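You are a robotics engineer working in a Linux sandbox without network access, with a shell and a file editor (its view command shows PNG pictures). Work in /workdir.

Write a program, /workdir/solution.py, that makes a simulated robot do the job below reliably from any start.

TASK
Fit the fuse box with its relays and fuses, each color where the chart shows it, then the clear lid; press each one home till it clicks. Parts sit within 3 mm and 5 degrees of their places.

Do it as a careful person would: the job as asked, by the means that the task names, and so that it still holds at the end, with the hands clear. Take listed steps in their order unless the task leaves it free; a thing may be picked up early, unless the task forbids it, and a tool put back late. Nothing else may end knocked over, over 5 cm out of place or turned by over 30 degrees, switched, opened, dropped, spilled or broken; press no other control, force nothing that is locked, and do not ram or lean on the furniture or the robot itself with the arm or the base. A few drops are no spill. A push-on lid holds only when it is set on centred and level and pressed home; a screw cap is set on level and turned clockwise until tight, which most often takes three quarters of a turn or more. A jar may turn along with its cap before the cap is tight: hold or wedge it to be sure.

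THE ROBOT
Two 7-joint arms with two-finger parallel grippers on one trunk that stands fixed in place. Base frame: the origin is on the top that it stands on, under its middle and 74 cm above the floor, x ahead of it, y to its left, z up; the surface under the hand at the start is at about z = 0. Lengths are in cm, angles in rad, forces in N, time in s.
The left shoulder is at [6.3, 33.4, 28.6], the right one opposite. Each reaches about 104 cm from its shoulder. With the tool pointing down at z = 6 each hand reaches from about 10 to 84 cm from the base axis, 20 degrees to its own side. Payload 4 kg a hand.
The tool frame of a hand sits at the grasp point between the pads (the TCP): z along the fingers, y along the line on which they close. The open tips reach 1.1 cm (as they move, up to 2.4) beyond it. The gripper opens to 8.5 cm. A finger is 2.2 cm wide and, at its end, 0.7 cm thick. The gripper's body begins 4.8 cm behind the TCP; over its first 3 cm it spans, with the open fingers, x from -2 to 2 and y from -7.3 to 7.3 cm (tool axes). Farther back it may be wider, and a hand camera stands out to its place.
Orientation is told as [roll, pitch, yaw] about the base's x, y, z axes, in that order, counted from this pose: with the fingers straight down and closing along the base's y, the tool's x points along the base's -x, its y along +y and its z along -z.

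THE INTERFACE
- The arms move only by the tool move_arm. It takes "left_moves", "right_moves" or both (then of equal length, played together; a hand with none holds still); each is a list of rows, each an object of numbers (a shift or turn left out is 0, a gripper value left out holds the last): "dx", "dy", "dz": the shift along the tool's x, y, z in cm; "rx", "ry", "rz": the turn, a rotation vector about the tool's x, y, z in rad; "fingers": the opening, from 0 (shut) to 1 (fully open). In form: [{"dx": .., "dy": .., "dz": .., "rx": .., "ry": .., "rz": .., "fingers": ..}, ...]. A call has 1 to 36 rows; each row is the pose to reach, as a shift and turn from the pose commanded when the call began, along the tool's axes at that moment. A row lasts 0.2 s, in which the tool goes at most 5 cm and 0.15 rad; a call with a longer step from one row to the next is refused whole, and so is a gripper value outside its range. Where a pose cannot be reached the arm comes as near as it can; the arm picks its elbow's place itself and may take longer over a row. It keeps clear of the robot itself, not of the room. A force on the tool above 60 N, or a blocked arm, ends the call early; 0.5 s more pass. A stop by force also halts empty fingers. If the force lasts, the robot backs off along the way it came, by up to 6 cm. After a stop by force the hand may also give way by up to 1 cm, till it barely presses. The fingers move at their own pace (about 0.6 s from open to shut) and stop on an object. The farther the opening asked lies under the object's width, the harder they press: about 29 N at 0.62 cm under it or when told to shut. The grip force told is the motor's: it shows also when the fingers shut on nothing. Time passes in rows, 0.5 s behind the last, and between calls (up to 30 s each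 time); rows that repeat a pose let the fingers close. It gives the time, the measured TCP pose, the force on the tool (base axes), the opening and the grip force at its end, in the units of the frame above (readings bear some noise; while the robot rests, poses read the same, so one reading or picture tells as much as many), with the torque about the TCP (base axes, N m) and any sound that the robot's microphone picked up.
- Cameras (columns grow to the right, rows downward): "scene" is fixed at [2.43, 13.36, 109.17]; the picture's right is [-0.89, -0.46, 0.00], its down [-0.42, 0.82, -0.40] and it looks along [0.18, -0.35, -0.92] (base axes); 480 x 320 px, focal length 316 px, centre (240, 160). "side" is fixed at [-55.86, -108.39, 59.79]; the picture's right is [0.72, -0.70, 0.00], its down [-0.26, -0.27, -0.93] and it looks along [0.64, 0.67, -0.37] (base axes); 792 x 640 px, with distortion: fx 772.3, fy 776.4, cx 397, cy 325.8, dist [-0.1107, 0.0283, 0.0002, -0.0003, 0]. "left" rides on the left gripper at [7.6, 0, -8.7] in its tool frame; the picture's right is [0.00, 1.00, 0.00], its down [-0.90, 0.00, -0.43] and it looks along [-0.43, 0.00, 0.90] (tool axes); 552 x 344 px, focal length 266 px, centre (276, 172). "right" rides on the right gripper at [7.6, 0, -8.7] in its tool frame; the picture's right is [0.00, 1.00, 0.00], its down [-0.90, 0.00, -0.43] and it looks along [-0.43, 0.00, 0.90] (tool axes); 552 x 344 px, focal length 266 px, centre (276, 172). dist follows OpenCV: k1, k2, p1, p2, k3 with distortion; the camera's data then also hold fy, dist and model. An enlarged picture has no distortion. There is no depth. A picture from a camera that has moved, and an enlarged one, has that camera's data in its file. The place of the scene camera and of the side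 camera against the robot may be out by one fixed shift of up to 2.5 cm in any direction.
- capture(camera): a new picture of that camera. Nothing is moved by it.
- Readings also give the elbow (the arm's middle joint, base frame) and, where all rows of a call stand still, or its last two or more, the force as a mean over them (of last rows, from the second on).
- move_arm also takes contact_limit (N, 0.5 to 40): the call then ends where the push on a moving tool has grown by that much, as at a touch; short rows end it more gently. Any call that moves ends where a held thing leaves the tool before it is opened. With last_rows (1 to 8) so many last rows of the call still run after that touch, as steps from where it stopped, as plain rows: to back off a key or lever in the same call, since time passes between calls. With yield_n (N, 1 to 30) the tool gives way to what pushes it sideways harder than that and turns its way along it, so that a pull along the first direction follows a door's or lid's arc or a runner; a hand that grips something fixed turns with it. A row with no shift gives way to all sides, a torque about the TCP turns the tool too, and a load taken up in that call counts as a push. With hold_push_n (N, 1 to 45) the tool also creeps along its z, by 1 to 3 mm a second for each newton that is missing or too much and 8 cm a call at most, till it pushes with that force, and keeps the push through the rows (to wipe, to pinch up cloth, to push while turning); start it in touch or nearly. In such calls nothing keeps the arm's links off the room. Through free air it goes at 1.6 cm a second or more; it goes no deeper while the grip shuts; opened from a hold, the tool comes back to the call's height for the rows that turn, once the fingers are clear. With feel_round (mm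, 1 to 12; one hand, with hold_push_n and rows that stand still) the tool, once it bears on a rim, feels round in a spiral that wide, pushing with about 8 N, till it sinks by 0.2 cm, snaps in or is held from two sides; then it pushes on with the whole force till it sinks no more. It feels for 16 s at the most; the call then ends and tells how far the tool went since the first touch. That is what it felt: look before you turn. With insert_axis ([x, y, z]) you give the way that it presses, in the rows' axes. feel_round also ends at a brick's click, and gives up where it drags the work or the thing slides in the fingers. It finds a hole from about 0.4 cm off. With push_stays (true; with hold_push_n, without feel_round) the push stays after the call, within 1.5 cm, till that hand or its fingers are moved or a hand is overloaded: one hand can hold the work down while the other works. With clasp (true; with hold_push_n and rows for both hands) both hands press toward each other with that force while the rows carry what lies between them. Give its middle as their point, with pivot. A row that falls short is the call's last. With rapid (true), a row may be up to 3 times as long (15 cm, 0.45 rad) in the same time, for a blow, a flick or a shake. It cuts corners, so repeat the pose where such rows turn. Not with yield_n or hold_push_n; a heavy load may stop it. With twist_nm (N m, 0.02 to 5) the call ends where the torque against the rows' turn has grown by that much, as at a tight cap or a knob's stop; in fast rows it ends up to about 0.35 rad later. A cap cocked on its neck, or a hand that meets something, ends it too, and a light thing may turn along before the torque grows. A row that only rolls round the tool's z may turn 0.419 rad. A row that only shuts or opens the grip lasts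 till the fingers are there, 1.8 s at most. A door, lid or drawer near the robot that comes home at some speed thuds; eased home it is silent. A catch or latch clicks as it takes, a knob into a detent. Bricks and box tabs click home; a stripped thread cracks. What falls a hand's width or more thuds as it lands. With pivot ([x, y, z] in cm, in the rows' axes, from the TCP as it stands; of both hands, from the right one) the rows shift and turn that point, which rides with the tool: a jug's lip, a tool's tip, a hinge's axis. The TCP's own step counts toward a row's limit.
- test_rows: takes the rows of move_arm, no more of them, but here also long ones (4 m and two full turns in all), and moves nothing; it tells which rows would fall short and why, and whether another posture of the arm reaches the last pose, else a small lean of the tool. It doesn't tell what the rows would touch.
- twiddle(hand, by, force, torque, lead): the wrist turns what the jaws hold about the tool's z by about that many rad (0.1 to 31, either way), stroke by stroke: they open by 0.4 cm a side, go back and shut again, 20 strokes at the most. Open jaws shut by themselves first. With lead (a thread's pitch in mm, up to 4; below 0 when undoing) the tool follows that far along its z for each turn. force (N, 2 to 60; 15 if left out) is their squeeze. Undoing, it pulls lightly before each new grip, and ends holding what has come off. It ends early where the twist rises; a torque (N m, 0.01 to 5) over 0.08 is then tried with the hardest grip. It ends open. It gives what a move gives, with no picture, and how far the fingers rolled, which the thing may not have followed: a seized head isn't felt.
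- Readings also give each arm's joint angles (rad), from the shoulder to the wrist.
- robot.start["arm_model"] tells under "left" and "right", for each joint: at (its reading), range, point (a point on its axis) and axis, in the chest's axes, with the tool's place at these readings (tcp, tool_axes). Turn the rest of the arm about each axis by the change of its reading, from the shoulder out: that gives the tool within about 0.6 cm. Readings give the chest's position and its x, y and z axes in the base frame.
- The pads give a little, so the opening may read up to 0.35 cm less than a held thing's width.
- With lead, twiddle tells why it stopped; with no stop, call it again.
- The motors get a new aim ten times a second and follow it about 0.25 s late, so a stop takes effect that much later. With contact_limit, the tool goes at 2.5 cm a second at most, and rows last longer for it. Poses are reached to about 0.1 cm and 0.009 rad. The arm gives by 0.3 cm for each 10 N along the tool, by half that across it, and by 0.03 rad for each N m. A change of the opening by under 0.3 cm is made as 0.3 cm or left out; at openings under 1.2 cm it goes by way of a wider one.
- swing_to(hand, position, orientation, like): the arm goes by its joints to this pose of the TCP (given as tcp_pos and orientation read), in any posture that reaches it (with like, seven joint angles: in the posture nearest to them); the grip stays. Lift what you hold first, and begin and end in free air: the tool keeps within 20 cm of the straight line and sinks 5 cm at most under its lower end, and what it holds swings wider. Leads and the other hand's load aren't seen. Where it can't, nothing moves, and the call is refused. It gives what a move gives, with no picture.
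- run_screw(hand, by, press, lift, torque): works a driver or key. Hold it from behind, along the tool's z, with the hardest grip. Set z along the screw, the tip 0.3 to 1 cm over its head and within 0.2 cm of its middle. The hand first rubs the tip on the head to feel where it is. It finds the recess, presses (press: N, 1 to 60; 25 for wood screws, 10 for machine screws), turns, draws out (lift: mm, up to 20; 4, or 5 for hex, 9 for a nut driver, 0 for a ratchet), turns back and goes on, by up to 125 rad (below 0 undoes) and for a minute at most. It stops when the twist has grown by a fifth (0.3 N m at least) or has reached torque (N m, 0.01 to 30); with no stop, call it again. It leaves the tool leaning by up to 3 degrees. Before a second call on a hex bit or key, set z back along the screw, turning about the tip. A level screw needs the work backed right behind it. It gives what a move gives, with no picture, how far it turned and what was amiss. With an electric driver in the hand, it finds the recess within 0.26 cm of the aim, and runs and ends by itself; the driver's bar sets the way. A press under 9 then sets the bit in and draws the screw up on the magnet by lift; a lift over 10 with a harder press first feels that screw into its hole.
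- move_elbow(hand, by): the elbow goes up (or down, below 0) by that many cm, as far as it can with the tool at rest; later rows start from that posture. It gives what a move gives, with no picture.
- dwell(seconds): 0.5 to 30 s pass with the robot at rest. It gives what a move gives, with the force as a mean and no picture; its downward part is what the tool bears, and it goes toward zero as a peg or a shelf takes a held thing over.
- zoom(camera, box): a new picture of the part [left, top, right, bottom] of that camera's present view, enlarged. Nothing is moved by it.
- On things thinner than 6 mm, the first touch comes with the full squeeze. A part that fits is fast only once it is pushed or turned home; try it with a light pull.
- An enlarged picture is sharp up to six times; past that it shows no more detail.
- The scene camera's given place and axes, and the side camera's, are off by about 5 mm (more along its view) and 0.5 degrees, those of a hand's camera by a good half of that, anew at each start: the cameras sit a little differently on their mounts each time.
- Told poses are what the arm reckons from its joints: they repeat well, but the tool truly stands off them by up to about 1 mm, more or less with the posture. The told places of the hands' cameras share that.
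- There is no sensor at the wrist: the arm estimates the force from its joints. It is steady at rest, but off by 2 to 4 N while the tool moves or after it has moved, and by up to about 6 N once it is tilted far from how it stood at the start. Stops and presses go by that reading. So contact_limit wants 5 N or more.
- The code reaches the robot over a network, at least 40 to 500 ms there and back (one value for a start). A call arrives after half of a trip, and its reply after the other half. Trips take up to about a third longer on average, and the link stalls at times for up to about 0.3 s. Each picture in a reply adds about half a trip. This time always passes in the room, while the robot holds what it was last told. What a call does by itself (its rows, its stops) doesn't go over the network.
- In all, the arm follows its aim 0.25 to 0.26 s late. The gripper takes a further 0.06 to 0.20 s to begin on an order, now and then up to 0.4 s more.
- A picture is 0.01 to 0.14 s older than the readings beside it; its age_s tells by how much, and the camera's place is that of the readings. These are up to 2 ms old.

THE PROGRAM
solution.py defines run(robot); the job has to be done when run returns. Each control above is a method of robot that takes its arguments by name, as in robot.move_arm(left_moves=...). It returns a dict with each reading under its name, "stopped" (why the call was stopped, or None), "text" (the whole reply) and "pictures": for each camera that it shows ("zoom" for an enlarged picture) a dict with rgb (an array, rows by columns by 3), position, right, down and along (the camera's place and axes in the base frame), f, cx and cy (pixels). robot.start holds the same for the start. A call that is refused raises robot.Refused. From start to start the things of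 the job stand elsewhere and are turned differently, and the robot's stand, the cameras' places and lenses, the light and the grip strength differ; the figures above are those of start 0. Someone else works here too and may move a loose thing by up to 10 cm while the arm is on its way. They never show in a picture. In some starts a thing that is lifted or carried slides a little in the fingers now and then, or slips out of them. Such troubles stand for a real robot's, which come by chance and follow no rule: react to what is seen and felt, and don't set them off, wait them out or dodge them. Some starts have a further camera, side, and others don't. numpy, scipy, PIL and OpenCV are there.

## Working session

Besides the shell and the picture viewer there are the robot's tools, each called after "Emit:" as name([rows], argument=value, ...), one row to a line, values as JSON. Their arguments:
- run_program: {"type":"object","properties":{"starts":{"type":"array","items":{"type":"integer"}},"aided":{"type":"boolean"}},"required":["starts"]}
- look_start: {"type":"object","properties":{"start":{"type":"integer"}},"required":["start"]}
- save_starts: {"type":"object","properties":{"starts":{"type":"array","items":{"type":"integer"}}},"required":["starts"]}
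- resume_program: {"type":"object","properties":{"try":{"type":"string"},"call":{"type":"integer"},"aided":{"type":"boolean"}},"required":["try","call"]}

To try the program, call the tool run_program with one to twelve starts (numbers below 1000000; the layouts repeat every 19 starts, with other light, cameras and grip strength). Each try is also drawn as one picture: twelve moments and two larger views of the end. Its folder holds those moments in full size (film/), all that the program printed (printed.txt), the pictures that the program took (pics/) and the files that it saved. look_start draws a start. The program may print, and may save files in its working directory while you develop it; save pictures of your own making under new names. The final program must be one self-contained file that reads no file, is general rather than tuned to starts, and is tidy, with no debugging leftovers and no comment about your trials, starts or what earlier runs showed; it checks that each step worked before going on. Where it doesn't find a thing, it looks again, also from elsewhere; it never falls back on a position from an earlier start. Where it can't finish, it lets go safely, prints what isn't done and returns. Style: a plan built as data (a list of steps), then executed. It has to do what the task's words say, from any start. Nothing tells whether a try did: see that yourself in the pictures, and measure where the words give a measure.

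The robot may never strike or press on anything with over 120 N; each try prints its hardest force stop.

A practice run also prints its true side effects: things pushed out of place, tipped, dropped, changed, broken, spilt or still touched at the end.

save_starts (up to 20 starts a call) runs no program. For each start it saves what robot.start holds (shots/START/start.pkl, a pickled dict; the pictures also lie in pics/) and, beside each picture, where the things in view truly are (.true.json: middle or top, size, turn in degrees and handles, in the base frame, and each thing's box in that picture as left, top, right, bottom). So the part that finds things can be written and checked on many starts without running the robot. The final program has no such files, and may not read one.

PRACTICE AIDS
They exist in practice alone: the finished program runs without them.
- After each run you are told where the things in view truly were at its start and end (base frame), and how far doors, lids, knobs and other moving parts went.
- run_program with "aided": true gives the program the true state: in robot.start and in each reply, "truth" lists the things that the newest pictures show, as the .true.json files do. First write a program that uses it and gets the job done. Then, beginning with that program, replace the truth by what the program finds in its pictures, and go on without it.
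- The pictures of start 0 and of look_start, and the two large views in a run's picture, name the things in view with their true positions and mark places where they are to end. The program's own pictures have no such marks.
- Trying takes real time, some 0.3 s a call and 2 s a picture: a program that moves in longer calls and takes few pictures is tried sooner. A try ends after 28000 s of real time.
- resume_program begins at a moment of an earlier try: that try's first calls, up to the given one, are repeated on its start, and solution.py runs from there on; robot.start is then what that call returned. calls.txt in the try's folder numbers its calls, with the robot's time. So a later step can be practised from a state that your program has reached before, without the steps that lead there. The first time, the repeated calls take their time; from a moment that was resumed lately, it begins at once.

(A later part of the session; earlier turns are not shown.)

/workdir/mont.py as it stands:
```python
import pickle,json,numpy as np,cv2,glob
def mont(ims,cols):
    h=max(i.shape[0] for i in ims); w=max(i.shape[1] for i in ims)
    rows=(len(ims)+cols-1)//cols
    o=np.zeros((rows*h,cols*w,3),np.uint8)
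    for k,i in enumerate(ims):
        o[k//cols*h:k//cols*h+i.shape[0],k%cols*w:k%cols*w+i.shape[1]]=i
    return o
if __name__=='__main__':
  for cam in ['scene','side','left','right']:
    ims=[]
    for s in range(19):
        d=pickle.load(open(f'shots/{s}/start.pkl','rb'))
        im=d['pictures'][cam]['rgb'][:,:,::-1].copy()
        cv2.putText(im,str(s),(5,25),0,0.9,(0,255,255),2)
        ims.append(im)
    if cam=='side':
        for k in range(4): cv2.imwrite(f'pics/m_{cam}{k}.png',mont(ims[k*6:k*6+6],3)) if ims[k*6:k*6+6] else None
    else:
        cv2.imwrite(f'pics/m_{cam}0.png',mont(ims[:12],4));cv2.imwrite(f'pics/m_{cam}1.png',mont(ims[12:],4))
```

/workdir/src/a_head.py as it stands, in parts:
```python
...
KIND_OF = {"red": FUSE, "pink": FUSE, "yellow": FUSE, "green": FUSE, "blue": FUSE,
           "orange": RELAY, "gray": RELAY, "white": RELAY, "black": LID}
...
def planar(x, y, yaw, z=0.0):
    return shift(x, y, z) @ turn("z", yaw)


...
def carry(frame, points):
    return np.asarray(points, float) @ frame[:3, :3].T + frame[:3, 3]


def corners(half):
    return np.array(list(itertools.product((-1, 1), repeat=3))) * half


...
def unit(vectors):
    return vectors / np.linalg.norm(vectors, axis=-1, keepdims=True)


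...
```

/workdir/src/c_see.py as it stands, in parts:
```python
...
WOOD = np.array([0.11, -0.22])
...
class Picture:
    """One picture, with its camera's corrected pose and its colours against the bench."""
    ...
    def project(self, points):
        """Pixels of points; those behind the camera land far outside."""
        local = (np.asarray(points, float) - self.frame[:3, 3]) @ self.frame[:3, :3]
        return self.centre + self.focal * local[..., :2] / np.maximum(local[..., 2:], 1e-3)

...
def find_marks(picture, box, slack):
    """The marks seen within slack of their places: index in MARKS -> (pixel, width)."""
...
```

```bash
cd /workdir && cat src/e_place.py src/f_survey.py dev/collect.py ld.py mk
```

```text
# ---------------------------------------------------------------------------- the workplace

@dataclass(eq=False)
class Thing:
    """A loose part or the lid.  Until it is measured, only its rough place is known."""

    colour: str
    frame: np.ndarray
    measured: bool = False

    @property
    def kind(self):
        return KIND_OF[self.colour]

    def blocks(self):
        half, pins = self.kind.half, self.kind.pins
        if self.kind is LID:
            return [(self.frame, half), (self.frame @ shift(z=-half[2] - pins / 2), (*LID_HALF, pins / 2))]
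        if self.measured:
            return [(self.frame @ shift(z=-pins / 2), (half[0], half[1], half[2] + pins / 2))]
        width = half[2] + pins / 2 + 0.3
        return [(shift(*self.frame[:3, 3]), (width, width, half[1] + 0.2))]


def load_balls(kind, held):
    """Balls that cover a thing held at a pose in the tool frame."""
    half, bottom = np.array(kind.half) - 0.4, 0.4 - kind.half[2] - kind.pins
    if kind is LID:
        points = np.vstack([rim(*LID_HALF, 2.5, z) for z in (bottom, -1.3)] + [spread(7, 4, 3.5, -1.3)])
    else:
        points = np.vstack([corners(half), corners(half)[::2] * (1, 1, 0) + (0, 0, bottom)])
    return np.column_stack([carry(held, points), np.full(len(points), 0.5)])


class Workplace:
    """What is known to stand where, and the moves through free air between it."""

    def __init__(self, rig):
        self.rig, self.rng = rig, np.random.default_rng(0)
        self.box = self.chart = None
        self.doubt = 3.5
        self.loose, self.fitted = [], {}
        self.rest = {hand: self.rest_posture(hand) for hand in HANDS}

    def rest_posture(self, hand):
        """Folded up over its own socket and turned outward."""
        arm = self.rig.arms[hand]
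        outward = np.sign(arm.shoulder[1])
        return np.array([0.9 * outward, -0.25, 0, 1.85, 0, np.pi - 1.6, -1.5 * outward]) * arm.signs

    def box_blocks(self):
        if self.box is None:
            return []
        blocks = [(self.box @ shift(z=DECK / 2), np.array([BOX_HALF[0] + 0.15, BOX_HALF[1] + 0.15, DECK / 2])),
                  (self.box @ shift(z=0.6), np.array([13.2, 1.8, 0.65]))]
        return [(frame, half + self.doubt) for frame, half in blocks]

    def chart_blocks(self):
        if self.chart is None:
            return []
        return [(self.chart @ CHART_FACE @ shift(y=-1, z=-7), np.array([21.3, 16.3, 7.3]) + self.doubt)]

    def blocks(self, without=None):
        """All that stands on the bench, as (pose, half sizes)."""
        things = [thing for thing in self.loose + list(self.fitted.values()) if thing is not without]
        return (MAST_BLOCKS + self.box_blocks() + self.chart_blocks()
                + [block for thing in things for block in thing.blocks()])

    def unseen_blocks(self):
        """Where the hands keep high because what stands there is not known."""
        if self.chart is None:
            return [(shift(), (200, 200, 27.5))]
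        line = max([0] + [carry(np.linalg.inv(self.chart), t.frame[:3, 3])[1] for t in self.loose])
        return [(self.chart @ shift(y=line + 64), (150, 50, 12)), (self.chart @ shift(y=line + 74), (150, 50, 32))]

    def other_rods(self, hand, resting=True):
        other = HANDS[1 - HANDS.index(hand)]
        return MAST_RODS + self.rig.arms[other].rods(self.rest[other] if resting else self.rig.joints(other))

    def space(self, hand, opening=None, load=None, without=None, resting=True):
        balls = hand_balls(self.rig.opening(hand) if opening is None else opening)
        if load is not None:
            balls = np.vstack([balls, load_balls(*load)])
        return Space(self.rig.arms[hand], self.other_rods(hand, resting), self.blocks(without),
                     self.unseen_blocks(), balls)

    def travel(self, hand, joints, load=None, without=None):
        """Take an arm to a posture, the other arm resting; tells whether a way was found."""
        self.park(HANDS[1 - HANDS.index(hand)])
        return self.follow_route(hand, joints, self.space(hand, load=load, without=without))

    def follow_route(self, hand, joints, space):
        route = space.route(self.rig.joints(hand), joints, self.rng)
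        for posture in [] if route is None else route:
            if np.abs(posture - self.rig.joints(hand)).max() > 0.004:
                self.rig.swing(hand, posture)
        return route is not None

    def park(self, hand):
        arm, joints = self.rig.arms[hand], self.rig.joints(hand)
        if np.abs(arm.forward(joints)[1] - arm.forward(self.rest[hand])[1]).max() > 3:
            if not self.follow_route(hand, self.rest[hand], self.space(hand, resting=False)):
                raise Trouble(f"the {hand} arm finds no way to its rest")

    def effort(self, hand, joints):
        """A measure of the way from the present posture, counting a change of arms."""
        other = HANDS[1 - HANDS.index(hand)]
        way = np.abs(joints - self.rig.joints(hand)) * (1, 1, 0.7, 1, 0.7, 0.7, 0.5)
        return 0.5 * way.max(1) + 0.5 * np.abs(self.rest[other] - self.rig.joints(other))[:4].max()

    def reach(self, targets, costs, hands=HANDS):
        """Take the hand that does it most easily to one of some poses; gives that hand."""
        choices = []
        for hand in hands:
            index, joints, strain = self.rig.arms[hand].postures(targets, (0.0, -0.6, 0.6))
            total = costs[index] + strain + self.effort(hand, joints)
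            order = np.argsort(total)[:400]
            if len(order):
                order = order[self.space(hand).clearance(joints[order]) > 1.5]
            choices += [(total[i], hand, joints[i]) for i in order[:6]]
        for _, hand, joints in sorted(choices, key=lambda choice: choice[0]):
            if self.travel(hand, joints):
                return hand
        raise Trouble("no hand gets to where it should look from")

    def view(self, point, distance, cost, size=0.0, hands=HANDS, without=None):
        """Aim a hand camera at a point; cost rates the unit vectors from the point to the camera."""
        sights = [turn("z", azimuth) @ turn("y", tilt) for tilt in np.arange(0.05, 1.2, 0.2)
                  for azimuth in np.arange(0, 2 * np.pi, np.pi / (8 if tilt > 0.1 else 1))]
        outward = np.array([sight[:3, 2] for sight in sights])
        starts = point + rim(size, size, size or 1)
        eyes = point + distance * outward
        lines = starts[:, None, None] + np.linspace(0.04, 0.8, 30)[:, None] * (eyes[:, None] - starts[:, None, None])
        gaps = [block_distance(lines, block) for block in self.blocks(without)]
        gaps += [rod_distance(lines, *rod) for rod in MAST_RODS + [self.rig.arms[h].rods(self.rest[h])[0] for h in HANDS]]
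        costs = cost(outward) + 8 * (np.min(gaps, 0).min(2) < 0).mean(0)
        best = np.argsort(costs)[:45]
        rolls = np.arange(0, 2 * np.pi, np.pi / 6)
        mounts = np.array([shift(z=distance) @ DOWN @ turn("z", roll) @ turn("x", -0.12) @ np.linalg.inv(CAMERA)
                           for roll in rolls])
        targets = np.concatenate([shift(*point) @ sights[i] @ mounts for i in best])
        return self.reach(targets, np.repeat(costs[best], len(rolls)), hands)

    def photo(self, camera, point=None, radius=None, wide=None):
        """A picture in which the pixels that the robot itself covers are marked hidden."""
        picture = self.rig.shoot(camera, point, radius, wide)
        rods = list(MAST_RODS)
        for hand, arm in self.rig.arms.items():
            rods += arm.rods(self.rig.joints(hand))[:3 if hand == camera else 5]
        picture.hidden = picture.cover_rods(rods) | picture.cover_blocks(MAST_BLOCKS)
        if camera in HANDS:
            for points in finger_hulls(self.rig.opening(camera)):
                picture.hidden |= picture.cover(carry(self.rig.tool(camera), points))
        return picture
# ---------------------------------------------------------------------------- finding things

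def from_above(outward):
    return 4 * (1 - outward[:, 2])


class Survey:
    """Finds the box, the chart and the loose things, and keeps the workplace's record of them."""

    def __init__(self, place):
        self.place, self.rig = place, place.rig
        self.widths = {}
        self.calibrated = set()

    def first_views(self):
        """Pictures that need no knowledge of the bench: the scene, then the hands from high up."""
        yield self.place.photo("scene")
        for x, y in itertools.product((30, 55), (0, 25, -25)):
            try:
                yield self.place.photo(self.place.view(np.array([x, y, 0.0]), 52, from_above))
            except Trouble:
                continue

    def find_box_and_chart(self):
        pictures, box, chart = [], (None, 0.0), (None, 0.0)
        for picture in self.first_views():
            pictures.append(picture)
            box = max(box, find_box(picture, shift(45, 0), 45), key=lambda found: found[1])
            if box[1] > 0.6:
                chart = max((find_chart(p, box[0], 48, np.pi) for p in pictures), key=lambda found: found[1])
                if chart[1] > 0.4:
                    self.place.box, self.place.chart = box[0], chart[0]
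                    return
        raise Trouble("the box or the chart is not to be seen")

    def marks(self, picture, slack):
        """The marks that a picture shows whole."""
        marks = find_marks(picture, self.place.box, slack)
        return {i: mark for i, mark in marks.items() if abs(mark[1] - self.widths.get(i, mark[1])) < 0.1}

    def calibrate(self, hand):
        """Learn the box's place and how a hand's camera sits, by turning the camera over the deck."""
        place, rig = self.place, self.rig
        leans = [(azimuth, tilt) for tilt in np.arange(0, 0.9, 0.1) for azimuth in np.arange(0, 6.2, np.pi / 6)]
        targets = [place.box @ shift(z=DECK) @ turn("z", azimuth) @ turn("y", tilt) @ shift(z=17) @ DOWN
                   @ turn("z", roll) for azimuth, tilt in leans for roll in (0, 1.5, 3)]
        place.reach(np.array(targets), np.repeat([8 * tilt for _, tilt in leans], 3), [hand])
        posture, pictures = rig.joints(hand), []
        for roll in np.array([2.2, 0, -2.2]) * (np.sign(posture[6]) or 1):
            posture[6] = roll
            if place.space(hand).clearance(posture)[0] > 0 and place.travel(hand, posture):
                wide = place.photo(hand)
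                pictures.append(place.photo(hand, carry(place.box, (0, 0, DECK)), 11, wide))
                if not self.widths and len(pictures) == 1:
                    rough = find_box(wide, place.box, 6)[0]
                    place.box = max(rough, rough @ turn("z", np.pi), key=lambda box: len(find_marks(wide, box, 1.0)))
        for slack in (1.2, 0.4, 0.15):
            views = [(picture, self.marks(picture, slack)) for picture in pictures]
            if sum(len(marks) >= 6 for _, marks in views) < 2:
                raise Trouble("the print on the box is not to be made out")
            place.box, rig.fix[hand], misses = fit_box(views, place.box, rig.fix[hand], 1.0, 0.5)
            for picture in pictures:
                picture.frame = picture.told @ rig.fix[hand]
        if np.median(misses) > 0.06:
            raise Trouble("the views of the box disagree")
        for i in {i for _, marks in views for i in marks}:
            self.widths.setdefault(i, np.median([marks[i][1] for _, marks in views if i in marks]))
        self.calibrated.add(hand)

    def align_scene(self):
        """Shift the scene camera so that it shows the box where the hands found it."""
        place, rig = self.place, self.rig
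        wide = place.photo("scene")
        picture = place.photo("scene", carry(place.box, (0, 0, DECK)), 16, wide)
        seen, score = find_box(picture, place.box, 5)
        if score > 0.5:
            picture.frame = shift(*(place.box - seen)[:3, 3]) @ picture.frame
            rig.fix["scene"] = np.linalg.inv(picture.told) @ picture.frame
            marks = find_marks(picture, place.box, 0.8)
            if len(marks) >= 8:
                rig.fix["scene"] = fit_box([(picture, marks)], place.box, rig.fix["scene"], 1e-3, 1.5)[1]

    def read_chart(self):
        """The colour for each socket, looking from several sides until all are read."""
        place, colours = self.place, [None] * len(SOCKETS)
        for side in (0, -0.5, 0.5, 0):
            face = place.chart @ CHART_FACE
            best = unit(face[:3, :3] @ (side, 0.5, 1))
            hand = place.view(carry(face, (0, -2, 4)), 38, lambda outward: 6 * (1 - outward @ best))
            picture = place.photo(hand)
            chart, score = find_chart(picture, place.chart, 12, 0.3)
            if score > 0.45:
                place.chart = chart
                colours = [old or new for old, new in zip(colours, read_chart(picture, chart))]
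            if all(colours):
                return colours
        raise Trouble("the chart is not to be read")
import pickle, time
LOG=open('log.txt','w')
def log(*a): print(*a,file=LOG,flush=True)
np.set_printoptions(precision=3,suppress=True,linewidth=200)
def dump(name,p,rig,cam,**kw):
    d=dict(shot=dict(rgb=p.rgb,right=p.told[:3,0],down=p.told[:3,1],along=p.told[:3,2],position=p.told[:3,3],f=p.focal,cx=p.centre[0]+.5,cy=p.centre[1]+.5),fix=np.linalg.inv(p.told)@p.frame,hidden=np.packbits(p.hidden),cam=cam,bench=p.bench,**kw)
    if cam in HANDS: d.update(tool=rig.tool(cam),opening=rig.opening(cam))
    pickle.dump(d,open(name+'.pkl','wb'))
def true_frame(t):
    k=KIND_OF['black' if 'lid' in t['name'] else t['name'].split()[0]]
    if k is LID: return planar(*t['centre'][:2],np.radians(t['yaw']),t['centre'][2]+2.05)
    return shift(*t['centre'])@turn('z',np.radians(t['yaw']))@turn('x',np.radians(t['tilt']))@shift(z=k.pins/2)
def setup(robot):
    rig=Rig(robot); place=Workplace(rig); sv=Survey(place)
    for h in HANDS:
        T=rig.tool(h); rig.glide(h,[shift(z=max(0.1,33-T[2,3]))@T],opening=3)
    for h in HANDS: place.park(h)
    sv.find_box_and_chart()
    for h in HANDS:
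        sv.calibrate(h); log(h,place.box[:2,3],heading(place.box),difference(np.eye(4),rig.fix[h]),rig.readings['time_s'])
    colours=sv.read_chart(); log(colours,place.chart[:2,3],np.degrees(heading(place.chart)))
    place.doubt=0
    for h in HANDS: place.park(h)
    sv.align_scene(); log('scene',difference(np.eye(4),rig.fix['scene']))
    return rig,place,sv
def run(robot):
    t0=time.time()
    rig,place,sv=setup(robot)
    tr={}
    for r in (robot.start,robot.capture(camera='scene')):
        for t in r['truth']: tr[t['name'],round(t['centre'][0]),round(t['centre'][1])]=t
    things=[Thing('black' if 'lid' in t['name'] else t['name'].split()[0],true_frame(t),True) for t in tr.values() if 'chart' not in t['name']]
    place.loose=things
    info=dict(box=place.box,chart=place.chart,things=[(t.colour,t.frame) for t in things])
    wide=place.photo('scene'); dump('sv_scene',wide,rig,'scene',**info)
    for i,(x,y) in enumerate([(-30,0),(0,-5),(30,0)]):
        dump(f'sv_scenez{i}',place.photo('scene',carry(place.box,(x,y,0)),25,wide),rig,'scene',**info)
    for i,(x,y) in enumerate([(-35,0),(0,-12),(35,0)]):
        try: h=place.view(carry(place.box,(x,y,0)),45,from_above)
        except Trouble as e: log(e); continue
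        dump(f'sv_hand{i}',place.photo(h),rig,h,**info)
    log('surveyed',rig.readings['time_s'],time.time()-t0)
    for i,t in enumerate(sorted(things,key=lambda t:t.frame[1,3])):
        for j in range(3 if t.kind is not FUSE else 1):
            az=place.rng.uniform(0,6.28); tilt=place.rng.uniform(.2,.6); best=np.array([np.cos(az)*np.sin(tilt),np.sin(az)*np.sin(tilt),np.cos(tilt)])
            try: h=place.view(t.frame[:3,3],place.rng.uniform(19,27)+10*(t.kind is LID),lambda o:8*(1-o@best),1.5,without=t)
            except Trouble as e: log(i,e); continue
            wide=place.photo(h)
            dump(f'p{i:02d}_{j}w',wide,rig,h,colour=t.colour,frame=t.frame,**info)
            dump(f'p{i:02d}_{j}z',place.photo(h,t.frame[:3,3],{FUSE:3,RELAY:3.6,LID:5}[t.kind],wide),rig,h,colour=t.colour,frame=t.frame,**info)
    log('done',rig.readings['time_s'],time.time()-t0)
import pickle,time,json,glob,os,sys
for f in sorted(glob.glob('/workdir/src/*.py')): exec(compile(open(f).read(),f,'exec'))
from mont import mont
np.set_printoptions(precision=3,suppress=True,linewidth=170)
def L(f): return list(pickle.load(open(f,'rb'))['pictures'].values())[0]
def xyz(T): return np.array([*T[:2,3],np.degrees(heading(T))]).round(1)
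def truth(s,name): return [t for t in json.load(open(f'/workdir/shots/{s}/pics/000_scene.true.json'))['things'] if name in t['name']]
#!/bin/bash
cd /workdir; python3 - "$@" <<'P'
import sys,glob
parts=[open(f).read().strip('\n') for f in sorted(glob.glob('src/*.py'))+sys.argv[1:]]
open('solution.py','w').write('\n\n\n'.join(parts)+'\n')
P
python3 -c "import ast;ast.parse(open('/workdir/solution.py').read())"
```

```bash
cd /workdir && cat runs/005_start1/log.txt; echo ---; cat runs/005_start5/log.txt; ls runs/005_start5 runs/005_start5/pics; cat runs/005_start5/calls.txt | cut -c1-200; ls runs/005_start1; cat m.py mont.py pk.py
```

```text
left [23.798 -7.911] -1.5666369901078454 [-0.011 -0.076 -0.566 -0.004  0.     0.002] 49.3
right [23.75  -8.093] -1.5706868671069072 [ 0.116 -0.018 -0.448  0.001 -0.003  0.   ] 90.1
['gray', 'orange', 'white', 'gray', 'green', 'pink', 'red', 'blue', 'yellow', 'blue', 'pink', 'yellow', 'red', 'green'] [ 48.2   -18.043] -92.85714285714286
scene [-0.616  0.957 -1.139 -0.002 -0.002 -0.003]
surveyed 127.0 82.48956274986267
done 238.2 169.9293007850647
---
left [51.974  6.088] -3.136487971050664 [-0.144  0.012 -0.217 -0.007 -0.001 -0.004] 52.9
runs/005_start5:
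calls.txt
film
film.png
log.txt
pics
printed.txt
solution.py

runs/005_start5/pics:
000_left.json
000_left.png
000_right.json
000_right.png
000_scene.json
000_scene.png
000_side.json
000_side.png
007_scene.json
007_scene.png
012_left.json
012_left.png
013_zoom.json
013_zoom.png
016_left.json
016_left.png
017_zoom.json
017_zoom.png
020_left.json
020_left.png
021_zoom.json
021_zoom.png
032_right.json
032_right.png
033_zoom.json
033_zoom.png
036_right.json
036_right.png
037_zoom.json
037_zoom.png
040_right.json
040_right.png
041_zoom.json
041_zoom.png
1 1.3 s move_arm
2 2.6 s move_arm
3 14.9 s swing_to
4 27.3 s swing_to
5 27.4 s capture
6 33.1 s swing_to
7 35.7 s swing_to
8 37.6 s swing_to
9 37.7 s capture
10 37.9 s zoom
11 45.3 s swing_to
12 45.4 s capture
13 45.6 s zoom
14 52.9 s swing_to
15 53.0 s capture
16 53.1 s zoom
17 60.2 s swing_to
18 66.3 s swing_to
19 68.2 s swing_to
20 73.4 s swing_to
21 78.5 s swing_to
22 81.2 s swing_to
23 81.3 s capture
24 81.5 s zoom
25 88.6 s swing_to
26 88.7 s capture
27 88.9 s zoom
28 96.1 s swing_to
29 96.2 s capture
30 96.4 s zoom
calls.txt
film
film.png
log.txt
p00_0w.pkl
p00_0z.pkl
p01_0w.pkl
p01_0z.pkl
p02_0w.pkl
p02_0z.pkl
p03_0w.pkl
p03_0z.pkl
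p04_0w.pkl
p04_0z.pkl
p05_0w.pkl
p05_0z.pkl
p06_0w.pkl
p06_0z.pkl
p07_0w.pkl
p07_0z.pkl
p08_0w.pkl
p08_0z.pkl
p09_0w.pkl
p09_0z.pkl
p09_1w.pkl
p09_1z.pkl
p09_2w.pkl
p09_2z.pkl
p10_0w.pkl
p10_0z.pkl
p11_0w.pkl
p11_0z.pkl
p11_1w.pkl
p11_1z.pkl
p11_2w.pkl
p11_2z.pkl
p12_0w.pkl
p12_0z.pkl
p12_1w.pkl
p12_1z.pkl
p12_2w.pkl
p12_2z.pkl
p13_0w.pkl
p13_0z.pkl
p13_1w.pkl
p13_1z.pkl
p13_2w.pkl
p13_2z.pkl
p14_0w.pkl
p14_0z.pkl
p14_1w.pkl
p14_1z.pkl
p14_2w.pkl
p14_2z.pkl
pics
printed.txt
solution.py
sv_hand0.pkl
sv_hand1.pkl
sv_hand2.pkl
sv_scene.pkl
sv_scenez0.pkl
sv_scenez1.pkl
sv_scenez2.pkl
#!/usr/bin/env python3
"montage: m.py out cols scale files..."
import sys,cv2,numpy as np,os
from mont import mont
out,cols,sc=sys.argv[1],int(sys.argv[2]),float(sys.argv[3])
ims=[]
if os.path.exists(out): os.remove(out)
for f in filter(os.path.exists,sys.argv[4:]):
    i=cv2.imread(f); i=cv2.resize(i,None,fx=sc,fy=sc,interpolation=cv2.INTER_AREA if sc<1 else cv2.INTER_CUBIC)
    cv2.putText(i,os.path.basename(f)[:-4],(3,14),0,0.45,(0,255,255),1); ims.append(i)
cv2.imwrite(out,mont(ims,cols))
import pickle,json,numpy as np,cv2,glob
def mont(ims,cols):
    h=max(i.shape[0] for i in ims); w=max(i.shape[1] for i in ims)
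    rows=(len(ims)+cols-1)//cols
    o=np.zeros((rows*h,cols*w,3),np.uint8)
    for k,i in enumerate(ims):
        o[k//cols*h:k//cols*h+i.shape[0],k%cols*w:k%cols*w+i.shape[1]]=i
    return o
if __name__=='__main__':
  for cam in ['scene','side','left','right']:
    ims=[]
    for s in range(19):
        d=pickle.load(open(f'shots/{s}/start.pkl','rb'))
        im=d['pictures'][cam]['rgb'][:,:,::-1].copy()
        cv2.putText(im,str(s),(5,25),0,0.9,(0,255,255),2)
        ims.append(im)
    if cam=='side':
        for k in range(4): cv2.imwrite(f'pics/m_{cam}{k}.png',mont(ims[k*6:k*6+6],3)) if ims[k*6:k*6+6] else None
    else:
        cv2.imwrite(f'pics/m_{cam}0.png',mont(ims[:12],4));cv2.imwrite(f'pics/m_{cam}1.png',mont(ims[12:],4))
#!/usr/bin/env python3
"pk.py out cols scale pkl..."
import sys,cv2,numpy as np,os,pickle
from mont import mont
out,cols,sc=sys.argv[1],int(sys.argv[2]),float(sys.argv[3])
ims=[]
if os.path.exists(out): os.remove(out)
for f in filter(os.path.exists,sys.argv[4:]):
    d=pickle.load(open(f,'rb'))
    i=list(d['pictures'].values())[0]['rgb'][:,:,::-1].copy(); i=cv2.resize(i,None,fx=sc,fy=sc,interpolation=cv2.INTER_AREA if sc<1 else cv2.INTER_CUBIC)
    cv2.putText(i,os.path.basename(f)[:-4],(3,14),0,0.45,(0,255,255),1); ims.append(i)
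cv2.imwrite(out,mont(ims,cols))
```

```bash
cd /workdir && python3 m.py pics/a.png 3 1 runs/005_start5/pics/{032_right,036_right,040_right,033_zoom,037_zoom,041_zoom}.png; cat runs/005_start5/printed.txt | tail -20
```

```text
Traceback (most recent call last):
  File "solution.py", line 960, in run
    rig,place,sv=setup(robot)
                 ~~~~~^^^^^^^
  File "solution.py", line 952, in setup
    sv.calibrate(h); log(h,place.box[:2,3],heading(place.box),difference(np.eye(4),rig.fix[h]),rig.readings['time_s'])
    ~~~~~~~~~~~~^^^
  File "solution.py", line 893, in calibrate
    raise Trouble("the print on the box is not to be made out")
<run_path>.Trouble: the print on the box is not to be made out
```

View /workdir/pics/a.png

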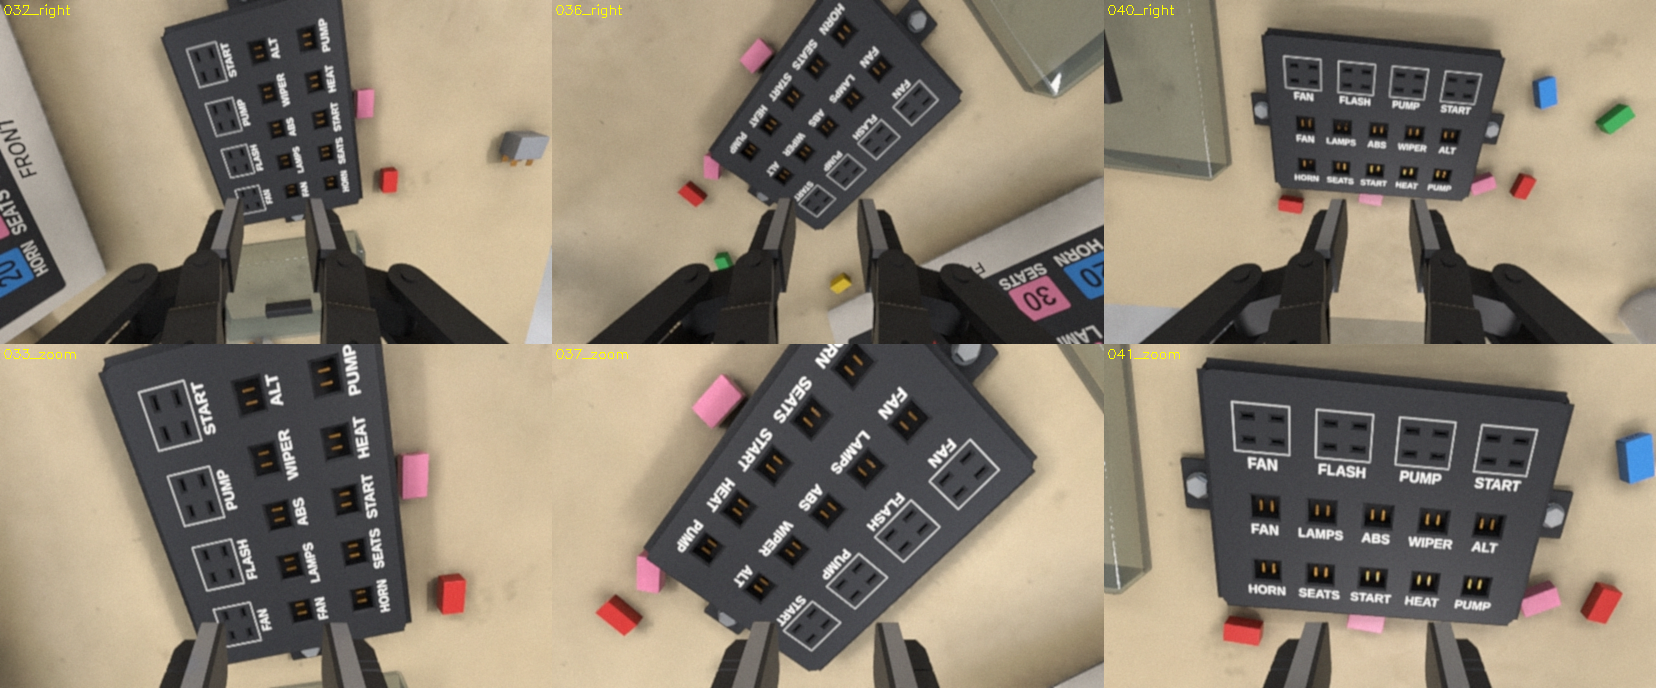

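```bash
cd /workdir && cat runs/005_start5/pics/033_zoom.json; cat > t12.py <<'E'
from ld import *
def P(f,fix=np.eye(4)):
    j=json.load(open(f+'.json')); j['rgb']=cv2.imread(f+'.png')[:,:,::-1]
    return Picture(j,fix)
box=planar(51.974,6.088,-3.1365)
for n in ['013','017','021','033','037','041']:
    p=P(f'runs/005_start5/pics/{n}_zoom')
    for sl in (1.2,.4,.15):
        m=find_marks(p,box,sl); print(n,sl,{i:round(w,2) for i,(px,w) in m.items()})
E
python3 t12.py
```

```text
{"position": [44.63, 7.87, 29.55], "right": [0.2275, 0.9738, -0.0018], "down": [0.8797, -0.2047, 0.4293], "along": [0.4178, -0.0993, -0.9031], "f": 411.5, "cx": 276.9, "cy": 237.6, "age_s": 0.044}013 1.2 {10: np.float64(2.82), 11: np.float64(2.82), 12: np.float64(2.34), 13: np.float64(2.5), 9: np.float64(2.52), 7: np.float64(2.86), 8: np.float64(1.66), 4: np.float64(1.74), 5: np.float64(2.9), 6: np.float64(1.82), 2: np.float64(2.52), 3: np.float64(2.82), 0: np.float64(1.74), 1: np.float64(2.84), 17: np.float64(3.36), 15: np.float64(3.38), 16: np.float64(3.36), 14: np.float64(3.38)}
013 0.4 {10: np.float64(2.82), 11: np.float64(2.82), 12: np.float64(2.34), 13: np.float64(2.5), 9: np.float64(2.52), 7: np.float64(2.86), 8: np.float64(1.66), 4: np.float64(1.74), 5: np.float64(2.9), 6: np.float64(1.82), 2: np.float64(2.52), 3: np.float64(2.82), 0: np.float64(1.74), 1: np.float64(2.84), 15: np.float64(3.38), 16: np.float64(3.36), 14: np.float64(3.38)}
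013 0.15 {}
017 1.2 {12: np.float64(2.36), 13: np.float64(2.54), 9: np.float64(2.5), 10: np.float64(2.8), 11: np.float64(2.8), 7: np.float64(2.88), 8: np.float64(1.48), 5: np.float64(2.86), 6: np.float64(1.82), 4: np.float64(1.72), 2: np.float64(2.54), 3: np.float64(2.84), 0: np.float64(1.72), 1: np.float64(2.84), 16: np.float64(3.38), 17: np.float64(3.4), 14: np.float64(3.34), 15: np.float64(3.36)}
017 0.4 {12: np.float64(2.36), 13: np.float64(2.54), 9: np.float64(2.5), 10: np.float64(2.8), 11: np.float64(2.8), 7: np.float64(2.88), 8: np.float64(1.48), 5: np.float64(2.86), 6: np.float64(1.82), 4: np.float64(1.72), 2: np.float64(2.54), 3: np.float64(2.84), 0: np.float64(1.72), 1: np.float64(2.84), 16: np.float64(3.38), 17: np.float64(3.4), 14: np.float64(3.34), 15: np.float64(3.36)}
017 0.15 {}
021 1.2 {11: np.float64(2.84), 12: np.float64(2.34), 13: np.float64(2.5), 9: np.float64(2.5), 10: np.float64(2.8), 6: np.float64(1.8), 7: np.float64(2.84), 8: np.float64(1.66), 4: np.float64(1.72), 5: np.float64(2.86), 1: np.float64(2.84), 2: np.float64(2.52), 3: np.float64(2.52), 0: np.float64(1.72), 15: np.float64(3.36), 16: np.float64(3.36), 14: np.float64(3.36)}
021 0.4 {11: np.float64(2.84), 12: np.float64(2.34), 13: np.float64(2.5), 9: np.float64(2.5), 10: np.float64(2.8), 6: np.float64(1.8), 7: np.float64(2.84), 8: np.float64(1.66), 4: np.float64(1.72), 5: np.float64(2.86), 1: np.float64(2.84), 2: np.float64(2.52), 3: np.float64(2.52), 0: np.float64(1.72), 15: np.float64(3.36), 16: np.float64(3.36), 14: np.float64(3.36)}
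021 0.15 {}
033 1.2 {13: np.float64(2.56), 11: np.float64(2.9), 12: np.float64(1.52), 10: np.float64(2.84), 8: np.float64(1.72), 4: np.float64(1.74), 7: np.float64(1.72), 6: np.float64(1.9), 0: np.float64(1.72), 1: np.float64(2.92), 2: np.float64(1.64), 3: np.float64(2.88), 17: np.float64(3.44), 14: np.float64(3.5), 15: np.float64(3.5), 16: np.float64(3.48)}
033 0.4 {13: np.float64(2.56), 11: np.float64(2.9), 10: np.float64(2.84), 8: np.float64(1.72), 4: np.float64(1.74), 6: np.float64(1.9), 1: np.float64(2.92), 3: np.float64(2.88), 17: np.float64(3.44)}
033 0.15 {13: np.float64(2.56), 11: np.float64(2.9), 10: np.float64(2.84), 8: np.float64(1.72), 6: np.float64(1.9), 1: np.float64(2.92), 3: np.float64(2.88)}
037 1.2 {11: np.float64(2.88), 12: np.float64(1.48), 9: np.float64(1.62), 10: np.float64(2.88), 7: np.float64(1.56), 8: np.float64(1.76), 6: np.float64(1.9), 4: np.float64(1.78), 5: np.float64(1.52), 0: np.float64(1.78), 1: np.float64(2.9), 3: np.float64(1.58), 17: np.float64(3.5), 15: np.float64(3.46), 16: np.float64(3.48), 14: np.float64(3.44)}
037 0.4 {11: np.float64(2.88), 12: np.float64(1.48), 9: np.float64(1.62), 10: np.float64(2.88), 8: np.float64(1.76), 6: np.float64(1.9), 4: np.float64(1.78), 0: np.float64(1.78), 1: np.float64(2.9), 15: np.float64(3.46), 14: np.float64(3.44)}
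037 0.15 {}
041 1.2 {9: np.float64(1.44), 11: np.float64(2.26), 8: np.float64(1.7), 4: np.float64(1.76), 5: np.float64(1.48), 3: np.float64(2.86), 0: np.float64(1.78), 1: np.float64(2.9), 2: np.float64(1.66), 16: np.float64(3.46), 17: np.float64(3.46), 14: np.float64(3.44), 15: np.float64(3.46)}
041 0.4 {11: np.float64(2.26), 8: np.float64(1.7), 4: np.float64(1.76), 3: np.float64(2.86), 0: np.float64(1.78), 1: np.float64(2.9), 16: np.float64(3.46), 17: np.float64(3.46), 14: np.float64(3.44), 15: np.float64(3.46)}
041 0.15 {11: np.float64(2.26)}
```

```bash
cd /workdir && cat >> ld.py <<'E'
def PK(f):
    d=pickle.load(open(f,'rb')); p=Picture(d['shot'],d['fix'],d['bench'])
    p.hidden=np.unpackbits(d['hidden'])[:p.shape[0]*p.shape[1]].reshape(p.shape)>0
    return p,d
def show(ims,cols,out='pics/a.png',sc=1):
    o=mont([np.ascontiguousarray(i[:,:,::-1]) for i in ims],cols)
    cv2.imwrite('/workdir/'+out,cv2.resize(o,None,fx=sc,fy=sc,interpolation=cv2.INTER_AREA if sc<1 else cv2.INTER_CUBIC))
def draw(im,p,frame,half,col=(0,255,255)):
    c=p.project(carry(frame,corners(half)))
    for a in range(8):
        for b in (1,2,4):
            if not a&b: cv2.line(im,tuple(np.rint(np.clip(c[a],-999,1999)*16).astype(int)),tuple(np.rint(np.clip(c[a|b],-999,1999)*16).astype(int)),col,1,cv2.LINE_AA,4)
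E
cat > t13.py <<'E'
from ld import *
ims=[]
for f in sorted(glob.glob('runs/005_start1/p*z.pkl')):
    p,d=PK(f); im=p.rgb.copy(); k=KIND_OF[d['colour']]
    c=p.project(carry(d['frame'],corners(k.half)))
    for q in c: cv2.circle(im,tuple(np.rint(q).astype(int)),2,(0,255,255),-1)
    cv2.putText(im,f[-10:-5],(105,14),0,.5,(0,0,0),1)
    ims.append(im[:,104:448])
show(ims,7,sc=.8)
E
python3 t13.py
```

```text
(no output)
```

View /workdir/pics/a.png

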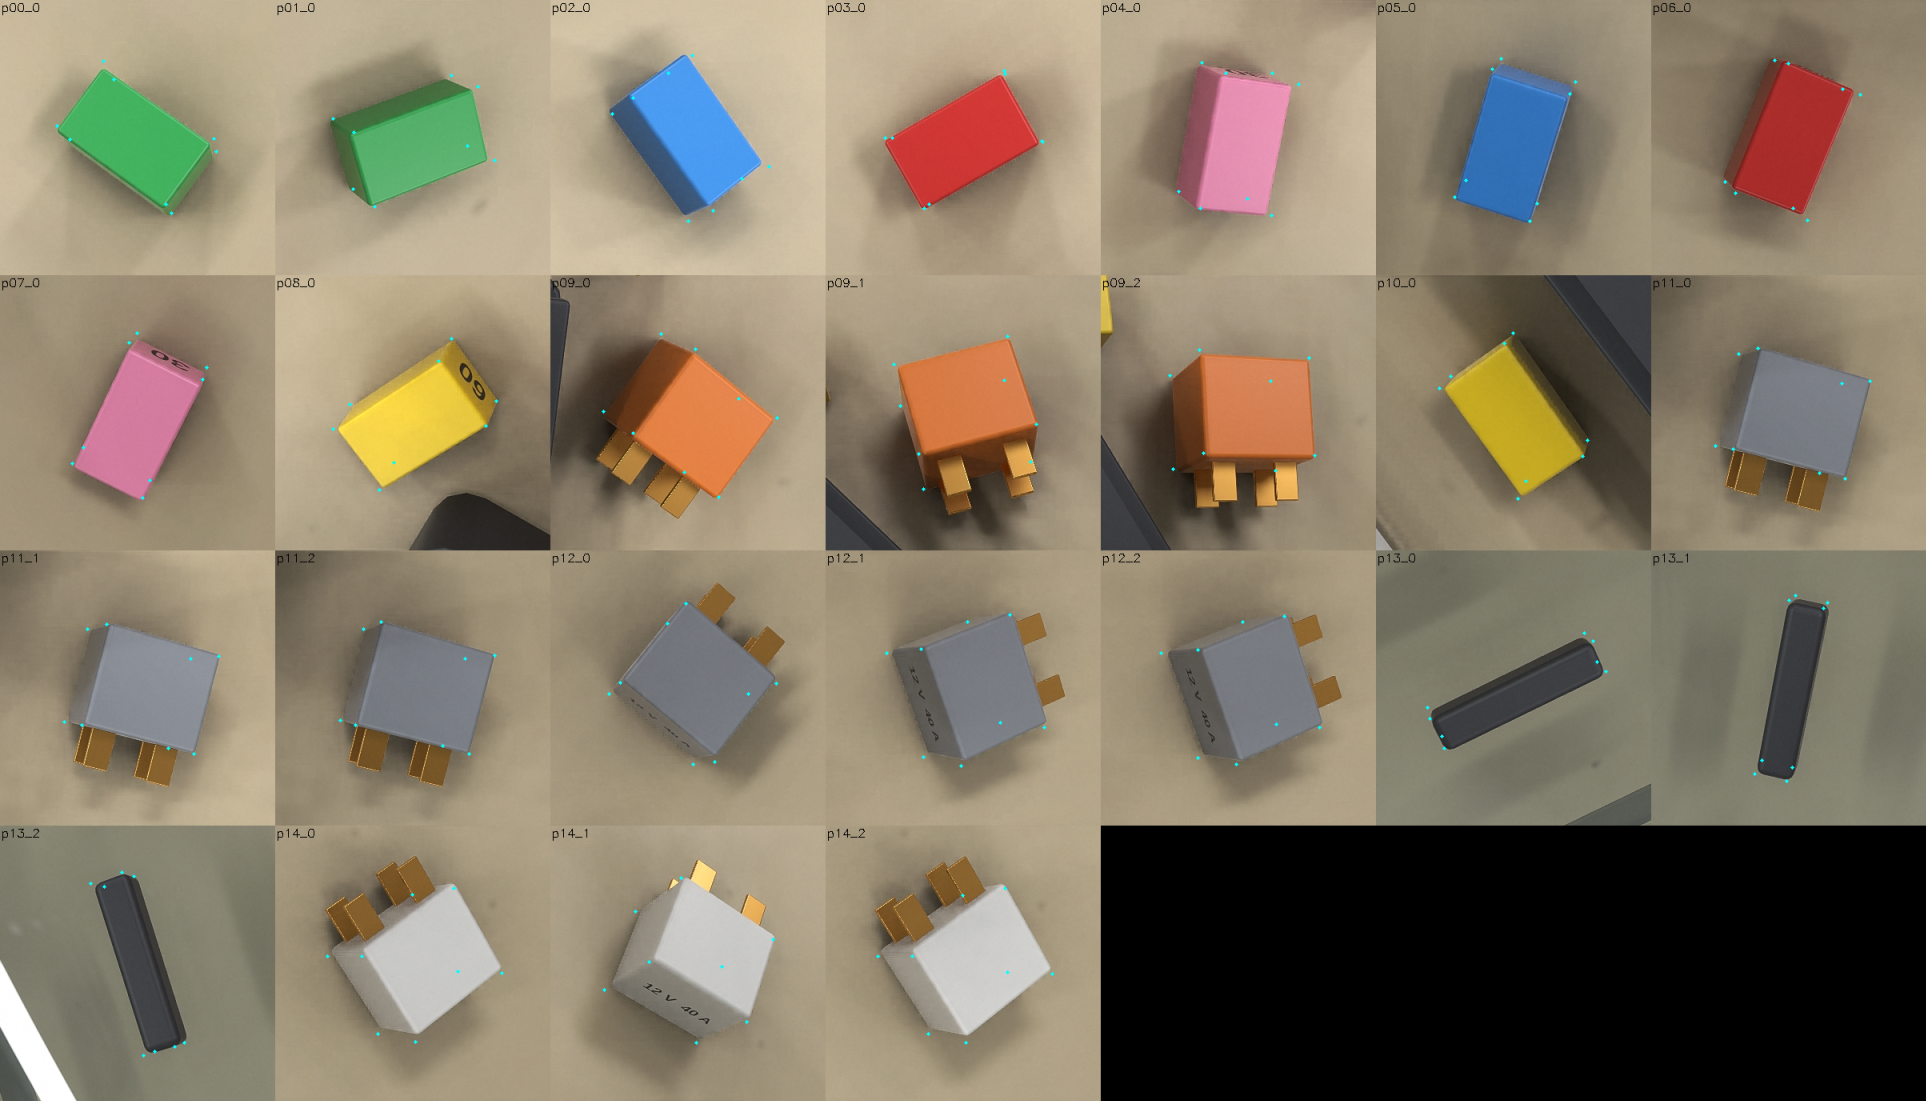

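```bash
cd /workdir && cat > t13.py <<'E'
from ld import *
ims=[]
for n in ['p14_0','p14_1','p12_0','p12_1','p11_0','p09_1','p13_0']:
    p,d=PK(f'runs/005_start1/{n}z.pkl')
    t=p.tint@unit(-WOOD)
    im=cv2.applyColorMap(np.uint8(np.clip((t+.1)/.4,0,1)*255),cv2.COLORMAP_JET)[:,:,::-1]
    ims.append(im[:,104:448])
p,d=PK('runs/005_start1/p09_1z.pkl')
ims.append(cv2.applyColorMap(np.uint8(np.clip((p.hue+90)/60,0,1)*255),cv2.COLORMAP_JET)[:,104:448,::-1])
show(ims,4,sc=1)
E
python3 t13.py
```

```text
(no output)
```

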